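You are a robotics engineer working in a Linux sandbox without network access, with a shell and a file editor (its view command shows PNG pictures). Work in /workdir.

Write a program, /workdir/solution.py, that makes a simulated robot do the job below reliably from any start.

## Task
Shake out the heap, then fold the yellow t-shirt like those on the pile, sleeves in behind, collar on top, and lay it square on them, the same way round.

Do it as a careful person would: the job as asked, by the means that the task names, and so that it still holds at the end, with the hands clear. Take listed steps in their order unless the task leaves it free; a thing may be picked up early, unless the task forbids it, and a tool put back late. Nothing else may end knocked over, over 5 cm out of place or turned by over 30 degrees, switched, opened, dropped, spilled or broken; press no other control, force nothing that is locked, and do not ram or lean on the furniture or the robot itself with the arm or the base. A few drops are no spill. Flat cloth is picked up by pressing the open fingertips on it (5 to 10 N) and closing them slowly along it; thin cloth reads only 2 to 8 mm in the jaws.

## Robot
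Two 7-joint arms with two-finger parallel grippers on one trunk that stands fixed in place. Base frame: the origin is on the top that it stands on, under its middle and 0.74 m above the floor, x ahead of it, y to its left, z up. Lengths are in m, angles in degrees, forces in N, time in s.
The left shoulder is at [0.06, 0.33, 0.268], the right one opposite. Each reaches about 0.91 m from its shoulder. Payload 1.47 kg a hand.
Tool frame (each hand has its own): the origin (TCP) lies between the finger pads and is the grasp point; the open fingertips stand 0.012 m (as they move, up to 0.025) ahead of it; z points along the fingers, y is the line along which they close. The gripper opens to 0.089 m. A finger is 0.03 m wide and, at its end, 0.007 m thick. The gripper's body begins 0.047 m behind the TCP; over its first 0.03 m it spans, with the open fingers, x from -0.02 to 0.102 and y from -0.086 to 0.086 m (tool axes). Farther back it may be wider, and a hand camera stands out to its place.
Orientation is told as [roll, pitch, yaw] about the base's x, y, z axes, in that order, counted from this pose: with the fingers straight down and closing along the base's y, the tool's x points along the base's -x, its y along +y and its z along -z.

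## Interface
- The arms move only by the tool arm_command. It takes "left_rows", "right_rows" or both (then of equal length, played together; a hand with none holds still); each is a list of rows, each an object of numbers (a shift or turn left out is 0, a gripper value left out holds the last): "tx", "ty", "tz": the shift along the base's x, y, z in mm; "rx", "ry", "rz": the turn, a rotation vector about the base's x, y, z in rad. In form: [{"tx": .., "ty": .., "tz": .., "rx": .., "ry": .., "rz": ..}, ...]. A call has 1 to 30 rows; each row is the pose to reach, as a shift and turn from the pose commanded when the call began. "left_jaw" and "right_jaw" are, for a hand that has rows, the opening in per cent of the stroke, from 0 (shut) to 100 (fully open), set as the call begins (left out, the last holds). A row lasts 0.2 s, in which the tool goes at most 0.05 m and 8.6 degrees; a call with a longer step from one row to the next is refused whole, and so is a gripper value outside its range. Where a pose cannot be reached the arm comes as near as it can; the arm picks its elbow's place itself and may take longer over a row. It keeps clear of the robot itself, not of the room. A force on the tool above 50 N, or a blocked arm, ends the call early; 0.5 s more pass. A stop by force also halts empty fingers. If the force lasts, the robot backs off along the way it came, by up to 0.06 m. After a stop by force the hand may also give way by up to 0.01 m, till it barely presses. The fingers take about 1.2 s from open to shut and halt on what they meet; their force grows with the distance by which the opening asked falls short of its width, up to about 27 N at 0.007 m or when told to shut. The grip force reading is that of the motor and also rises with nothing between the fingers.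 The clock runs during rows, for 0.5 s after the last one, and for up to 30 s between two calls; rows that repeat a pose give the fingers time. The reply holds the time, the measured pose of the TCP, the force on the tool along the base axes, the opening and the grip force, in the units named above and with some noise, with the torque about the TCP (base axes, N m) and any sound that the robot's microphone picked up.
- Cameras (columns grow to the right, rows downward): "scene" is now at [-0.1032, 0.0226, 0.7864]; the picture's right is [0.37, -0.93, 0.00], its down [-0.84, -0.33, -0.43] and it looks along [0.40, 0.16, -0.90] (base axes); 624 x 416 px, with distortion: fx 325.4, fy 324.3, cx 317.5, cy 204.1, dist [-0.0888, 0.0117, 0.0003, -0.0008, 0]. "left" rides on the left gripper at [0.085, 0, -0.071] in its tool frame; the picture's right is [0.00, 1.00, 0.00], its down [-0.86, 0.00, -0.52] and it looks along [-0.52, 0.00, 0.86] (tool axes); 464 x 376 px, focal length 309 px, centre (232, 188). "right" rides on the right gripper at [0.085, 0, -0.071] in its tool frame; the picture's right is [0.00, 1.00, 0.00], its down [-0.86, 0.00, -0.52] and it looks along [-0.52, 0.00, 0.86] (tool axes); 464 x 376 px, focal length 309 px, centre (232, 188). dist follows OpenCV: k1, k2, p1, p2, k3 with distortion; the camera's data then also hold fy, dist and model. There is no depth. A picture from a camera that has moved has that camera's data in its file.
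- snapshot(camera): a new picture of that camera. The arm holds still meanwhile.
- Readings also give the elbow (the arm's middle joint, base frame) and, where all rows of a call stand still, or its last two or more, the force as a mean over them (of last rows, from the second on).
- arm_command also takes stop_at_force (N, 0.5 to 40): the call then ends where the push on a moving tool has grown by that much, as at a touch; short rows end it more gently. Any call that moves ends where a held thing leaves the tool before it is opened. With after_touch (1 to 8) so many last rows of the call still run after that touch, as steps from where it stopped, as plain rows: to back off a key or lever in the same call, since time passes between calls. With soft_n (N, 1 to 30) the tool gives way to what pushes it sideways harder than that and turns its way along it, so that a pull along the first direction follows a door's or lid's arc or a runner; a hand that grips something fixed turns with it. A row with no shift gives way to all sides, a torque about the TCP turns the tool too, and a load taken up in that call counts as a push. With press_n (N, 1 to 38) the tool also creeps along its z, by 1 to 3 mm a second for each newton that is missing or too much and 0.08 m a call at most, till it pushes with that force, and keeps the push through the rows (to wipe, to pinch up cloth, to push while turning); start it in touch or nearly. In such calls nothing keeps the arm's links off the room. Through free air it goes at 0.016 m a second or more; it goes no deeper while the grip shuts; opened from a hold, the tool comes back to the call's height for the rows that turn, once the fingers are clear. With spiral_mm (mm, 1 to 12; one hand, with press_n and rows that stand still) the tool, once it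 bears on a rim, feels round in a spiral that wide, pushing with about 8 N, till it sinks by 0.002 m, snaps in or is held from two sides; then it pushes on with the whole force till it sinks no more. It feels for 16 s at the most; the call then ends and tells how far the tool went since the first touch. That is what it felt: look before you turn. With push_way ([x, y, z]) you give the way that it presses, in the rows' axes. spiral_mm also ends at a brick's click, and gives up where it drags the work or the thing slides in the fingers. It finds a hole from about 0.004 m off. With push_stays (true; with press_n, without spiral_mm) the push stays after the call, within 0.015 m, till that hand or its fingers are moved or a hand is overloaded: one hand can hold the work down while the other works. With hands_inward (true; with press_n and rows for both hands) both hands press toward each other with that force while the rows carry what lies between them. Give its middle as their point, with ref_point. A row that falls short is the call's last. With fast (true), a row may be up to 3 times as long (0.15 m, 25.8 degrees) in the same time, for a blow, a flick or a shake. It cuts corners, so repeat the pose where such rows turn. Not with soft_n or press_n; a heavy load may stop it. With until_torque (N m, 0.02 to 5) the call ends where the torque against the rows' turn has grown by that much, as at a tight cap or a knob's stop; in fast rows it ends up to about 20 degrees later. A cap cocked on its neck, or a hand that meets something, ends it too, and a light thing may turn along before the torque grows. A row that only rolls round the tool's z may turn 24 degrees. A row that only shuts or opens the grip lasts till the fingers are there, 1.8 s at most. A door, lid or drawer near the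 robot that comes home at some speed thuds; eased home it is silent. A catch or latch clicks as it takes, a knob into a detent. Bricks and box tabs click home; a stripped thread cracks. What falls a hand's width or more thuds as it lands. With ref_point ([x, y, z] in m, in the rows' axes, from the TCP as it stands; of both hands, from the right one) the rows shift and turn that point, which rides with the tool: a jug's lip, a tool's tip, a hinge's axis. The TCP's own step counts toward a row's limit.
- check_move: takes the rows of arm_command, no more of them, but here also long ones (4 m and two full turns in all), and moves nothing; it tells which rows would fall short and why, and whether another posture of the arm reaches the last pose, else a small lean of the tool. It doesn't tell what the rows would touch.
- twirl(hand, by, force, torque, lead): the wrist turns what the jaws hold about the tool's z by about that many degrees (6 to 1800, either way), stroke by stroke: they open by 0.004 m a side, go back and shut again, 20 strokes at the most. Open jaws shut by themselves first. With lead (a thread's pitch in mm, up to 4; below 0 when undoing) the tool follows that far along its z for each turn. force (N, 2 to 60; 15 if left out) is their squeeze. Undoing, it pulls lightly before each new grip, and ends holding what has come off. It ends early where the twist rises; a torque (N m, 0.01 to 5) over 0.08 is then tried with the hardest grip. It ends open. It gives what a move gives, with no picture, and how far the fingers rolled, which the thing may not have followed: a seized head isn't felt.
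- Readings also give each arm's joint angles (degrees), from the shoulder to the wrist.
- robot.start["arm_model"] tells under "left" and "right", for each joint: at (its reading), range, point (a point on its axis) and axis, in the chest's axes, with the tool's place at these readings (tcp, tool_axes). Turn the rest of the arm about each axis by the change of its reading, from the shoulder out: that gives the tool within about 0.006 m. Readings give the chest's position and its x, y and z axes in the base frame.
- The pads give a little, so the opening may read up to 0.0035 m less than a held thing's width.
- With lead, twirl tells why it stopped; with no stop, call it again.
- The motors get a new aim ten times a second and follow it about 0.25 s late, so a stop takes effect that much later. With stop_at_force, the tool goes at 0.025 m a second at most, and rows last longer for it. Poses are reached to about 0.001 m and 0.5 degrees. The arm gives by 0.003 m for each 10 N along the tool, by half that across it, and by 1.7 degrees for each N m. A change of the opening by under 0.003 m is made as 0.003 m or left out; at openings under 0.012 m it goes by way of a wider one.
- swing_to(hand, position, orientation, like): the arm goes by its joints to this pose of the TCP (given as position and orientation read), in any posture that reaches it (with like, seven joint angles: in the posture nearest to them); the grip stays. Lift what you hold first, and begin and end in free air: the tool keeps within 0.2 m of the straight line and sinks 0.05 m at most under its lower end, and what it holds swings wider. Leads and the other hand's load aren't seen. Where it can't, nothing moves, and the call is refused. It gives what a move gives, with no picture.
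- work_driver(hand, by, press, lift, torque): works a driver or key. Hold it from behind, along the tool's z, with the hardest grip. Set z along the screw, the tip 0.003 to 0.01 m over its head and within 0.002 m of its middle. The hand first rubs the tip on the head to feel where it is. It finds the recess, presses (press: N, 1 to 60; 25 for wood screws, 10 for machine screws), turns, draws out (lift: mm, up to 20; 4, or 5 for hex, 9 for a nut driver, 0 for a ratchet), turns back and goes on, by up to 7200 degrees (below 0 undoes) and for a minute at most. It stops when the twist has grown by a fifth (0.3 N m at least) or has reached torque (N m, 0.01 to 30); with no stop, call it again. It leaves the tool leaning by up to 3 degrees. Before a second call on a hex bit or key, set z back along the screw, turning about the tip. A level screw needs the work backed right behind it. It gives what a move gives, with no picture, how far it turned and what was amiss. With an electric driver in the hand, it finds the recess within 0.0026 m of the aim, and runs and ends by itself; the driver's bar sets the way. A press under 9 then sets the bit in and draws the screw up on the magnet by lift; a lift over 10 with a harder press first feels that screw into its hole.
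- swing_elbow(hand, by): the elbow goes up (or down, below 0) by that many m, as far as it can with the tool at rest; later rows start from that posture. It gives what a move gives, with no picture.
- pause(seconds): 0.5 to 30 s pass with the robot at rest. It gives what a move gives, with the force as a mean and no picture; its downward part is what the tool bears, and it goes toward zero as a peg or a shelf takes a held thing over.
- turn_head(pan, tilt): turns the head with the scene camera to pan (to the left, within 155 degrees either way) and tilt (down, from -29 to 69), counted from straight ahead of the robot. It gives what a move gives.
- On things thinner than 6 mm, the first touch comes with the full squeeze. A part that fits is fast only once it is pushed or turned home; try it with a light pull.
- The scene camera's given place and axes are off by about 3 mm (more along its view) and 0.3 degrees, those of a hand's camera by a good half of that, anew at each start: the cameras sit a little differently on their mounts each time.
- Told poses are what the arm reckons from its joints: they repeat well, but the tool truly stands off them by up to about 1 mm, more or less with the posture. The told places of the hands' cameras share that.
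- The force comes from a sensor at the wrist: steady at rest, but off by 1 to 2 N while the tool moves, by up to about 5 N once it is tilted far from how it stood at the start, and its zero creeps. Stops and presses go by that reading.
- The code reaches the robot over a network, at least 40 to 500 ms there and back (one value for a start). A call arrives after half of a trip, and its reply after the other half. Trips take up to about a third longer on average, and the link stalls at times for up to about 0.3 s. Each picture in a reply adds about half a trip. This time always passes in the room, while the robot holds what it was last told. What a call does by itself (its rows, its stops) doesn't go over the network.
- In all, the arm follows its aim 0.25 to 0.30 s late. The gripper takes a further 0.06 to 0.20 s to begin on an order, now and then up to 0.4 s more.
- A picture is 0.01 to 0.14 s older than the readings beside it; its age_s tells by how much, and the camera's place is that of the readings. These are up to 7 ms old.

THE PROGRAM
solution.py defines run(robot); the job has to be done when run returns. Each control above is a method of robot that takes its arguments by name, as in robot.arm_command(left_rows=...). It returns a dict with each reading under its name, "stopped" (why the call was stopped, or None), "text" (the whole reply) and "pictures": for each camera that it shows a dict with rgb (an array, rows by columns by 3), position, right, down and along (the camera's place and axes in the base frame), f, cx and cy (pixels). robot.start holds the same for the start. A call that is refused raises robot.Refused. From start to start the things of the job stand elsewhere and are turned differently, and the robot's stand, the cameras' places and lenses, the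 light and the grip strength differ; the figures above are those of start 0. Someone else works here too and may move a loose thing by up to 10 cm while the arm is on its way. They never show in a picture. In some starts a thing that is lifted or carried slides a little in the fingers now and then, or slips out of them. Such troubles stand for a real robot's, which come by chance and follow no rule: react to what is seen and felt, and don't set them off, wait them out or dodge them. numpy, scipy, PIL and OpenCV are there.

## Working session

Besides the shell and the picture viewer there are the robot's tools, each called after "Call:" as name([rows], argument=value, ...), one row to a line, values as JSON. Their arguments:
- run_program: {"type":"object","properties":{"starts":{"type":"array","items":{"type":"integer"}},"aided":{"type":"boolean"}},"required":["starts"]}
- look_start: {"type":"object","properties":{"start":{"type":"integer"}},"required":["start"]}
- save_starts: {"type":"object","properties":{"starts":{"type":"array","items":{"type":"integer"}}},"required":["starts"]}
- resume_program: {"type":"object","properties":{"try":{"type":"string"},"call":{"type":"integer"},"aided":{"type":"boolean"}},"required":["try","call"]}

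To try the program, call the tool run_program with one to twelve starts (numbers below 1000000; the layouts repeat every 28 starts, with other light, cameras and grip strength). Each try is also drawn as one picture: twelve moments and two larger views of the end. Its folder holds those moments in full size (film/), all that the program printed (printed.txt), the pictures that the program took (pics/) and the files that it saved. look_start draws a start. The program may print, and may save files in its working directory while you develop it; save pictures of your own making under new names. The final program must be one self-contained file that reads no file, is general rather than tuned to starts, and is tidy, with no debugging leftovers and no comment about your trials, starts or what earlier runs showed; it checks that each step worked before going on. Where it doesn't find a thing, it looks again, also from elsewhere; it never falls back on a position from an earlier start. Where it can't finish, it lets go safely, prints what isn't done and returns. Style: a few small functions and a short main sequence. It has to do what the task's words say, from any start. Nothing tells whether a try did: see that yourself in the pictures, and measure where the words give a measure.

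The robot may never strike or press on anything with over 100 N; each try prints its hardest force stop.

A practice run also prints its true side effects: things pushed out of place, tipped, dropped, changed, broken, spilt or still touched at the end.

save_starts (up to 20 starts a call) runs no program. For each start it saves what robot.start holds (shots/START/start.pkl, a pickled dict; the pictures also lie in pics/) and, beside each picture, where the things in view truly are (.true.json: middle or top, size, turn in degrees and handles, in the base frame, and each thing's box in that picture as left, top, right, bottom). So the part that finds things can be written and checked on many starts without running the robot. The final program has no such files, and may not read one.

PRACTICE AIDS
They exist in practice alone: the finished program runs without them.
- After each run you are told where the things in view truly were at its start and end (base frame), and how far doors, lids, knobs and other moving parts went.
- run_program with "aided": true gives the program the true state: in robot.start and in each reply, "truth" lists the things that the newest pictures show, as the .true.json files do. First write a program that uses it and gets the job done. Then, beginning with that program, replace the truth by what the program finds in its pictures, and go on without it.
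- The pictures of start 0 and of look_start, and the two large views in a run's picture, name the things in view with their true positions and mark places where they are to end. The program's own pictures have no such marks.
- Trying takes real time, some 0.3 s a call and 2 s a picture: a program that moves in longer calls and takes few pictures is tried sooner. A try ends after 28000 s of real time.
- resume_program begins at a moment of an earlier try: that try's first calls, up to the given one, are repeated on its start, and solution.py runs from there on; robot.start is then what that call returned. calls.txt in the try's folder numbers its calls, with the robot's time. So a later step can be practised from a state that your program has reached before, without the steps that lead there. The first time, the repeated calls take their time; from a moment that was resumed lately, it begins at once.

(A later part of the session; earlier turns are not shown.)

```bash
cd /workdir && cat src/a_base.py src/b_arms.py
```

```text
"""Shake out a t-shirt, fold it like those on the pile and lay it square on them.

Every step is one two-handed hold: pinch the cloth at two spots, let it hang, lay it down.
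Held by its corners the shirt is spread face up; held across its middle it falls in half;
held along one side crease that side drops behind, and the other side is turned under as the
shirt is laid on the pile.

Lengths are in m and angles in degrees. A pose on the table is (x, y, angle); points given
in a pose's frame are (along, across). A chart is an array over GRID, seen from above.
"""
from collections import namedtuple
from contextlib import suppress
from itertools import combinations, product

import cv2
import numpy as np
from scipy.spatial.transform import Rotation

HANDS = ("left", "right")
SIDE = {"left": 1, "right": -1}
SHOULDER = {hand: np.array([0.06, 0.33 * SIDE[hand], 0.268]) for hand in HANDS}
TIP = 0.024                     # fingertips ahead of the TCP
CAMERA = np.array([0.085, 0, -0.071 - TIP])     # hand camera from the fingertips, tool axes
CAMERA_TILT = 31
HOVER = 0.16                    # fingertip height that clears everything on the table
HOLDS = 30                      # the most that the job may take
STAGE = np.array([0.33, 0.0])   # where the shirt is shaken
HIGH = 0.5                      # fingertip height at which the shirt hangs clear of the pile

LENGTH, WIDTH, AREA = 0.44, 0.32, 0.148         # the shirt, spread flat
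PILE_LENGTH, PILE_WIDTH, PILE_TOP = 0.229, 0.189, 0.05
BOARD_WIDTH = 0.22
SEAM_TO_FOLD = 0.16             # from the bottom of the collar's seam to the fold across
CREASE = 0.087                  # from the shirt's middle to a side crease
WAY_OVER_PILE = [                # of the held crease: across the pile, height above it, twist
    (0.075, 0.33, 4), (0.025, 0.24, 4), (-0.135, 0.175, 4), (-0.1, 0.18, 4), (0.048, 0.028, 0), (0.068, 0.018, 0)]

CELL = 0.002
XS, YS = np.arange(-0.2, 0.95, CELL), np.arange(-0.65, 0.75, CELL)
GRID = np.stack(np.meshgrid(XS, YS, indexing="ij"), axis=-1)


class Setback(Exception):
    """A step did not work."""


# ---------------------------------------------------------------- geometry

def unit(angle):
    return np.array([np.cos(np.radians(angle)), np.sin(np.radians(angle))])


def azimuth(vector):
    return float(np.degrees(np.arctan2(vector[1], vector[0])))


def wrap(angle):
    return (angle + 180) % 360 - 180


def length(vectors):
    return np.linalg.norm(vectors, axis=-1)


def axes(angle):
    return np.array([unit(angle), unit(angle + 90)])


def place(pose, points):
    """From the pose's frame to the base frame."""
    return np.asarray(points) @ axes(pose[2]) + pose[:2]


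def local(pose, points):
    """From the base frame to the pose's frame."""
    return (np.asarray(points) - pose[:2]) @ axes(pose[2]).T


def lattice(along, across):
    return np.stack(np.meshgrid(along, across, indexing="ij"), axis=-1)


def at(chart, points):
    """The chart's values at these points."""
    cells = np.rint((np.asarray(points) - GRID[0, 0]) / CELL).astype(int)
    return chart[np.clip(cells[..., 0], 0, len(XS) - 1), np.clip(cells[..., 1], 0, len(YS) - 1)]


def blur(chart, sigma):
    return cv2.GaussianBlur(chart.astype(np.float32), (0, 0), sigma / CELL)


def depth_inside(mask):
    """Distance from the mask's border, negative outside."""
    inner, outer = (cv2.distanceTransform(m.astype(np.uint8), cv2.DIST_L2, 5) for m in (mask, ~mask))
    return (inner - outer) * CELL


def lack(value, wanted, scale):
    """A cost that grows as the value falls short of the wanted one."""
    return (np.maximum(wanted - value, 0) / scale) ** 2


def cheapest_pose(terms, centre, radius, step, angles, angle_cost=lambda angle: 0):
    """The pose with the least cost, and that cost; each term is (chart, points), taken as a mean."""
    shifts = np.arange(-radius, radius + step / 2, step)
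    origins = lattice(shifts, shifts).reshape(-1, 1, 2) + centre
    best, least = None, np.inf
    for angle in angles:
        cost = angle_cost(angle) + sum(at(chart, origins + np.reshape(points, (-1, 2)) @ axes(angle)).mean(axis=1)
                                       for chart, points in terms)
        if cost.min() < least:
            best, least = np.array([*origins[cost.argmin(), 0], angle]), float(cost.min())
    return best, least


# ---------------------------------------------------------------- moving

def wrist_span(hand, tip, lean):
    """How far from the shoulder the wrist has to be for this fingertip place and lean."""
    tilt = np.radians(length(lean))
    pointing = np.array([*unit(azimuth(lean)) * np.sin(tilt), -np.cos(tilt)])
    arm = tip - (TIP + 0.247) * pointing - SHOULDER[hand]
    along = arm @ pointing
    return np.hypot(along, length(arm - along * pointing) - 0.076)


def reachable_lean(hand, tip, lean):
    """The wished lean, changed as far as a very near or very far place demands."""
    radial = (tip - SHOULDER[hand])[:2]
    outward = radial / length(radial)
    most_outward = np.interp(length(radial), (0.1, 0.23, 0.3, 0.4), (-39, 0, 35, 90))
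    lean = lean - outward * max(0, lean @ outward - most_outward)
    for share in np.linspace(0, 1, 101):
        changed = lean + (85 * outward - lean) * share
        if wrist_span(hand, tip, changed) <= 0.615:
            break
    return changed


def lean_rotation(lean):
    return Rotation.from_rotvec([lean[1], -lean[0], 0], degrees=True)


def tool_rotation(turn, lean):
    return lean_rotation(lean) * Rotation.from_euler("xz", [180, turn], degrees=True)


def tool_pose(hand, way):
    rotation = tool_rotation(way[3], reachable_lean(hand, way[:3], way[4:]))
    return way[:3] - rotation.apply([0, 0, TIP]), rotation


def wrist_turn(hand, point, turn):
    """How far the camera's side is turned from pointing away from the arm's foot."""
    return wrap(turn - azimuth(point[:2] - SHOULDER[hand][:2]))


class Arms:
    """Moves the hands along way points: fingertip x, y, z, the side that the hand's camera
    is on (an azimuth), and the lean of the fingers toward x and y."""

    TOLD_ZERO = Rotation.from_euler("y", 180, degrees=True)

    def __init__(self, robot):
        self.robot, self.reading, self.pose, self.way = robot, robot.start, {}, {}
        self.sync(HANDS)

    def sync(self, hands):
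        """Go on from where the hands truly are."""
        for hand in hands:
            position = np.array(self.reading[hand + "_position"], float)
            rotation = Rotation.from_euler("xyz", self.reading[hand + "_orientation"], degrees=True) * self.TOLD_ZERO
            pointing = rotation.apply([0, 0, 1])
            lean = unit(azimuth(pointing)) * np.degrees(np.arccos(np.clip(-pointing[2], -1, 1)))
            turn = azimuth((lean_rotation(lean).inv() * rotation).apply([1, 0, 0]))
            self.pose[hand] = position, rotation
            self.way[hand] = np.array([*position + TIP * pointing, turn, *lean])

    def holds(self, hand):
        return 0.001 < self.reading[hand + "_finger_gap"] < 0.03

    def pair(self):
        """The middle between the fingertips, the azimuth from right to left, and their distance."""
        left, right = (self.way[hand][:3] for hand in HANDS)
        return (left + right) / 2, 90 + wrap(azimuth(left - right) - 90), length((left - right)[:2])

    def rows(self, hand, ways):
        position, rotation = self.pose[hand]
        poses = [tool_pose(hand, np.array(way, float)) for way in ways]
        steps = [[*(p - position) * 1000, *(r * rotation.inv()).as_rotvec()] for p, r in poses]
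        return [dict(zip(("tx", "ty", "tz", "rx", "ry", "rz"), map(float, step))) for step in steps]

    def can_reach(self, hand, way):
        return "fall short" not in self.robot.check_move(**{hand + "_rows": self.rows(hand, [way])})["text"]

    def play(self, ways, jaw=None, **options):
        """One row for each way point."""
        for first in range(0, len(next(iter(ways.values()))), 30):
            call = dict(options)
            for hand, points in ways.items():
                call[hand + "_rows"] = self.rows(hand, points[first:first + 30])
                if jaw is not None:
                    call[hand + "_jaw"] = jaw
                self.way[hand] = np.array(points[first:first + 30][-1])
                self.pose[hand] = tool_pose(hand, self.way[hand])
            with suppress(self.robot.Refused):
                self.reading = self.robot.arm_command(**call)
            missed = max(length(self.reading[hand + "_position"] - self.pose[hand][0]) for hand in ways)
            if missed > 0.003 or self.reading["stopped"]:
                self.sync(ways)
            if "press_n" in options or ("stop_at_force" in options and self.reading["stopped"]):
                return
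            if missed > 0.025 or self.reading["stopped"]:
                raise Setback("a move of the arms fell short")

    def move(self, paths, step=0.042, **options):
        """Straight from way point to way point, the hands in step; what a point leaves out is kept."""
        rows, last = {hand: [] for hand in paths}, {hand: self.way[hand] for hand in paths}
        shares = np.linspace(0, 1, 31)
        for points in zip(*(np.atleast_2d(path) for path in paths.values())):
            goal = {hand: np.array([*point, *last[hand][len(point):]]) for hand, point in zip(paths, points)}
            effort = np.full(30, 1e-6)
            for hand in paths:
                poses = [tool_pose(hand, last[hand] + (goal[hand] - last[hand]) * share) for share in shares]
                effort = np.maximum(effort, [max(length(p - q) / step, np.degrees((r * s.inv()).magnitude()) / 6.5)
                                             for (p, r), (q, s) in zip(poses, poses[1:])])
            total = np.r_[0, np.cumsum(effort)]
            for share in np.interp(np.linspace(0, total[-1], int(np.ceil(total[-1])) + 1)[1:], total, shares):
                for hand in paths:
                    rows[hand].append(last[hand] + (goal[hand] - last[hand]) * share)
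            last = goal
        self.play(rows, **options)

    def shift(self, hands, by, **options):
        self.move({hand: self.way[hand][:3] + by for hand in hands}, **options)

    def stay(self, hands, rows, **options):
        self.play({hand: [self.way[hand]] * rows for hand in hands}, **options)

    def carry(self, path, **options):
        """Both hands as a pair through (x, y, z, azimuth of their line, span), leaning to keep the wrists apart."""
        middle, start_line, span = self.pair()
        paths, last = {hand: [] for hand in HANDS}, np.array([*middle, start_line, span])
        for goal in path:
            goal = np.array([*goal, *last[len(goal):]])
            for x, y, z, line, span in np.linspace(last, goal, int(abs(goal[3] - last[3]) / 15) + 2)[1:]:
                leftward = unit(azimuth((x, y)) + 90)
                apart = max(0.185 - span, 0) * unit(line) + max(0.05 - span * unit(line) @ leftward, 0) * leftward
                for hand, side in SIDE.items():
                    spot = (x, y) + side * span / 2 * unit(line)
                    paths[hand].append([*spot, z, self.way[hand][3] + line - start_line, *-side * 130 * apart])
            last = goal
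        self.move(paths, **options)

    def swing(self, hand, way):
        """Take an empty hand through free air to the way point, elbow up; False if there is no way."""
        position, rotation = tool_pose(hand, np.array(way, float))
        bearing = azimuth(position - SHOULDER[hand])
        like = [-SIDE[hand] * bearing, 0, 0, 100, 0, 80, SIDE[hand] * wrist_turn(hand, position, way[3])]
        orientation = (rotation * self.TOLD_ZERO).as_euler("xyz", degrees=True)
        try:
            self.reading = self.robot.swing_to(hand=hand, position=position.tolist(),
                                               orientation=orientation.tolist(), like=list(map(float, like)))
        except self.robot.Refused:
            return False
        self.sync([hand])
        return length(self.pose[hand][0] - position) < 0.01

    def raise_elbows(self):
        """Near its own foot an arm lets its elbow sink sideways; bring it back up."""
        for hand in HANDS:
            if abs(self.reading[hand + "_joint angles"][2]) > 25:
                with suppress(self.robot.Refused):
                    self.reading = self.robot.swing_elbow(hand=hand, by=0.2)

    def park(self, hands=HANDS):
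        """Out of the scene camera's view of the table, with open fingers."""
        for hand in [*hands, hands[0]]:
            rest = np.array([0.18, 0.68 * SIDE[hand], 0.3])
            if length(self.way[hand][:3] - rest) > 0.02:
                self.swing(hand, [*rest, 70 * SIDE[hand], 0, 0])

    def picture(self, camera):
        return self.robot.snapshot(camera=camera)["pictures"][camera]
```

```bash
cd /workdir && cat src/c_see.py
```

```text
# ---------------------------------------------------------------- seeing

def mirrored(*half):
    """A line that is symmetric about its frame's first axis, from one half of its corners."""
    return np.array([*half, *[(along, -across) for along, across in reversed(half) if across]])


PILE_OUTLINE = [mirrored((-0.106, 0), (-0.106, 0.08), (-0.09, 0.087), (0.088, 0.09), (0.111, 0.05), (0.102, 0.02))]
FLAT_OUTLINE = [mirrored((0.17, 0.132), (0.22, 0.052), (0.207, 0)), mirrored((0, -0.154), (-0.21, -0.154))]
HALF_OUTLINE = [mirrored((0.04, -0.16), (0, -0.16)), mirrored((0.232, 0.053), (0.219, 0))]
HEM_CORNERS = [(-0.19, 0.15), (-0.19, -0.15)]

Shirt = namedtuple("Shirt", "mask view picture")


def from_above(picture, heights):
    """The picture's colours on a surface of these heights, as a chart; black where it doesn't show it."""
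    rays = np.dstack([GRID, np.broadcast_to(heights, GRID.shape[:2])]) - picture["position"]
    ahead = np.maximum(rays @ picture["along"], 1e-3)
    x, y = rays @ picture["right"] / ahead, rays @ picture["down"] / ahead
    k1, k2, p1, p2, k3 = picture.get("dist", np.zeros(5))
    r = np.minimum(x * x + y * y, 3)
    radial = 1 + k1 * r + k2 * r ** 2 + k3 * r ** 3
    column = picture["cx"] + picture["f"] * (x * radial + 2 * p1 * x * y + p2 * (r + 2 * x * x))
    row = picture["cy"] + picture.get("fy", picture["f"]) * (y * radial + p1 * (r + 2 * y * y) + 2 * p2 * x * y)
    return cv2.remap(picture["rgb"].astype(np.float32), column.astype(np.float32), row.astype(np.float32),
                     cv2.INTER_LINEAR)


def tidy(mask):
    """Without specks, thin strips and cracks."""
    mask = mask.astype(np.uint8)
    for operation, size in ((cv2.MORPH_OPEN, 7), (cv2.MORPH_CLOSE, 7)):
        mask = cv2.morphologyEx(mask, operation, cv2.getStructuringElement(cv2.MORPH_ELLIPSE, (size, size)))
    return mask > 0


def contour_of(mask):
    """The outer border of the mask's largest piece, as cells."""
    contours = cv2.findContours(mask.astype(np.uint8), cv2.RETR_EXTERNAL, cv2.CHAIN_APPROX_NONE)[0]
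    return max(contours, key=cv2.contourArea) if contours else np.zeros((1, 1, 2), np.int32)


def filled(contour):
    return cv2.fillPoly(np.zeros(GRID.shape[:2], np.uint8), [contour], 1) > 0


def centre_of(mask):
    return GRID[mask].mean(axis=0)


def area_of(mask):
    return mask.sum() * CELL ** 2


def extent(mask, pose, axis, middle, half_width):
    """From where to where the mask reaches along one axis of the pose, within a band of the other."""
    points = local(pose, GRID[mask])
    band = points[np.abs(points[:, 1 - axis] - middle) < half_width, axis]
    return np.array([band.min(), band.max()] if len(band) else [0.0, 0.0])


def is_green(view):
    red, green, blue = np.moveaxis(view, -1, 0)
    return tidy((green > np.maximum(red, blue)) & (green > 0.56 * (red + blue)) & (green > 30))


def is_red(view):
    red, green, blue = np.moveaxis(view, -1, 0)
    return tidy((green < 0.6 * red) & (green - blue < 0.3 * (red - blue)) & (blue < 0.65 * red) & (red > 60))


def is_yellow(view, site):
    """The shirt's colour. The board under the pile is redder than the cloth, and paler at the same brightness."""
    red, green, blue = (blur(channel, 0.0015) + 1 for channel in np.moveaxis(view, -1, 0))
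    hue = (green - blue) / np.maximum(red - blue, 1)
    rough = (site.from_edge > -0.02) & (blue < 0.68 * red) & (hue > 0.55) & (hue < 1.05) & (red > 30)
    core = depth_inside(rough) > 0.015
    if not core.any():
        return core
    vivid = red / np.median(red[core]) - 1.8 * (blue / red - np.median((blue / red)[core]))
    like_cloth = (hue > min(np.percentile(hue[core], 30), 0.76) - 0.055) & (vivid > 0.56)
    sure = tidy(rough & (like_cloth | (np.abs(site.from_pile) > 0.032)))
    return tidy(sure | rough & (depth_inside(depth_inside(sure) > -0.025) > 0.025))


def is_hidden(view):
    """Outside the picture or behind the black fingers."""
    return depth_inside(tidy(view.max(axis=-1) < 42)) > -0.006


def fit_outline(mask, lines, radius, known=True, angles=range(0, 360, 5)):
    """The pose at which the mask's border best follows the lines (drawn clockwise), and the share that does."""
    inner, outer = [], []
    for line in lines:
        for start, end in zip(line, line[1:]):
            inward = unit(azimuth(end - start) - 90)
            for point in np.linspace(start, end, int(length(end - start) / 0.015) + 3)[1:-1]:
                inner += [point + inward * gap for gap in (0.004, 0.012, 0.025)]
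                outer += [point - inward * gap for gap in (0.004, 0.012, 0.025)]
    chart = blur(np.where(known, mask - 0.5, 0), 0.003)
    terms = [(-chart, inner), (chart, outer)]
    pose, _ = cheapest_pose(terms, centre_of(mask), radius, 0.008, angles)
    pose, cost = cheapest_pose(terms, pose[:2], 0.008, 0.001, pose[2] + np.arange(-4, 4.1, 0.5))
    return pose, -cost


def find_seam(view, mask, pose, along):
    """The bottom of the dark seam round the front of the neck, near this point of the pose, and how clear it is."""
    brightness = np.log(view.sum(axis=-1) + 10)
    dark = np.clip((blur(brightness, 0.005) - blur(brightness, 0.0012)) / 0.03, -1, 1) * (depth_inside(mask) > 0.005)
    turns = np.radians(np.linspace(-70, 70, 29))
    seam, cost = min((cheapest_pose([(-dark, np.c_[depth * (1 - np.cos(turns)), width * np.sin(turns)])],
                                    place(pose, (along, 0)), 0.036, 0.0015, pose[2] + np.arange(-16, 17, 4))
                      for depth, width in ((0.063, 0.057), (0.052, 0.06), (0.07, 0.05))), key=lambda fit: fit[1])
    return local(pose, place(seam, (0.055, 0))) - (0.055, 0), -cost


def close_picture(arms, spot, height):
    """A hand camera's picture from straight above the spot, or None if no hand gets there."""
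    for hand in sorted(HANDS, key=lambda hand: abs(length(spot - SHOULDER[hand][:2]) - 0.45)):
        for turn in azimuth(spot - SHOULDER[hand][:2]) + np.array([0, -40, 40]):
            lean = unit(turn) * CAMERA_TILT
            tip = np.array([*spot - unit(turn) * 0.07 * height, height]) - tool_rotation(turn, lean).apply(CAMERA)
            if length(reachable_lean(hand, tip, lean) - lean) < 8 and arms.swing(hand, [*tip, turn, *lean]):
                if arms.reading[hand + "_finger_gap"] < 0.085:
                    arms.stay([hand], 1, jaw=100)
                picture = arms.picture(hand)
                arms.park([hand])
                return picture
    return None


class Site:
    """The table and the pile, and what it costs to lay cloth, hold a hand or pinch at each place."""

    def __init__(self, arms):
        self.arms, self.slid, self.barred = arms, 0.0, []
        arms.park()
        for pan, tilt in ((10, 64), (35, 55), (-25, 55)):
            arms.robot.turn_head(pan=pan, tilt=tilt)
            scene = arms.picture("scene")
            self.table = filled(cv2.convexHull(contour_of(is_green(from_above(scene, 0)))))
            self.pile = self.pile_in(scene)
            if self.pile is not None:
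                self.measure_pile()
                return
        raise Setback("the pile was not found")

    def pile_in(self, picture):
        """The pose of the pile's top shirt, pointing to its collar, if the picture shows it."""
        view = from_above(picture, PILE_TOP - 0.005)
        red = filled(contour_of(is_red(view) & self.table))
        if area_of(red) < 0.03:
            return None
        pose, match = fit_outline(red, PILE_OUTLINE, 0.024)
        turned = np.array([*place(pose, (0.005, 0)), pose[2] + 180])
        return max(pose, turned, key=lambda pose: find_seam(view, red, pose, 0.045)[1]) if match > 0.7 else None

    def measure_pile(self):
        """Fix the pile's pose from a close picture."""
        picture = close_picture(self.arms, self.pile[:2], 0.42)
        exact = self.pile_in(picture) if picture else None
        if exact is not None:
            self.pile = exact
        self.draw_charts()

    def draw_charts(self):
        on_pile = (np.abs(local(self.pile, GRID)) < (PILE_LENGTH / 2, PILE_WIDTH / 2)).all(axis=-1)
        self.from_pile, self.from_edge = -depth_inside(on_pile), depth_inside(self.table)
        self.drape = PILE_TOP * np.clip(1 - self.from_pile / 0.04, 0, 1)
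        self.floor = 0.01 + (PILE_TOP + 0.01) * np.clip(1 - (self.from_pile - 0.035) / 0.03, 0, 1)
        from_post = length(GRID - (0.01, 0))
        from_foot = {hand: length(GRID - SHOULDER[hand][:2]) for hand in HANDS}
        on_robot = (from_post < 0.075) | (np.minimum(*from_foot.values()) < 0.085)
        overhang = 1.5 * ~self.table + lack(self.from_edge, 0, 0.06)
        self.cloth_cost = blur(overhang + 2.0 * (self.from_pile < 0.02) + 8.0 * on_robot, 0.01)
        ground = np.minimum(lack(self.from_pile, 0.1, 0.04), 4) + np.minimum(lack(self.from_edge, 0.05, 0.028), 6)
        self.hand_cost, self.pinch_cost = {}, {}
        for hand, other in zip(HANDS, reversed(HANDS)):
            far = lack(-from_foot[hand], -0.55, 0.3)
            self.hand_cost[hand] = (lack(from_foot[hand], 0.2, 0.05) + lack(from_foot[other], 0.23, 0.05)
                                    + lack(from_post, 0.16, 0.05) + lack(GRID[..., 0], 0.08, 0.05) + far)
            self.pinch_cost[hand] = (lack(from_foot[hand], 0.25, 0.04) + lack(from_foot[other], 0.28, 0.06)
                                     + lack(from_foot[other], 0.255, 0.02).clip(max=4)
                                     + lack(from_post, 0.18, 0.05) + lack(-from_foot[hand], -0.77, 0.025)
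                                     + 2 * far + ground)
        for hand, spot in self.barred:
            self.pinch_cost[hand] += 20 * (length(GRID - spot) < 0.035)

    def bar(self, pinches):
        """Keep away from the harder of two pinches that the hands could not get to."""
        hand = max(HANDS, key=lambda hand: at(self.pinch_cost[hand], pinches[hand][:2]))
        self.barred.append((hand, pinches[hand][:2]))
        self.draw_charts()

    def look(self):
        """The shirt as it lies now. Also follows the pile, should it have been moved."""
        self.arms.park()
        picture = self.arms.picture("scene")
        pile = self.pile_in(picture)
        if pile is not None and length(pile[:2] - self.pile[:2]) > 0.025:
            self.pile = pile
            self.measure_pile()
        view = from_above(picture, self.drape + 0.005)
        self.bare = depth_inside(is_green(from_above(picture, 0))) > 0.006
        mask = filled(contour_of(is_yellow(view, self)))
        if area_of(mask) < 0.005:
            raise Setback("the shirt is not to be seen on the table")
        close = close_picture(self.arms, centre_of(mask), 0.45 if area_of(mask) < 0.06 else 0.54)
        if close:
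            picture, view = close, from_above(close, self.drape + 0.005)
            mask = filled(contour_of(tidy(is_yellow(view, self) | is_hidden(view) & mask)))
        return Shirt(mask, view, picture)

    def check_unmoved(self):
        """No cloth may lie where the last look showed the bare table."""
        view = from_above(self.arms.picture("scene"), 0)
        if area_of((is_yellow(view, self) | is_red(view)) & self.bare) > 0.001:
            raise Setback("something was moved")
```

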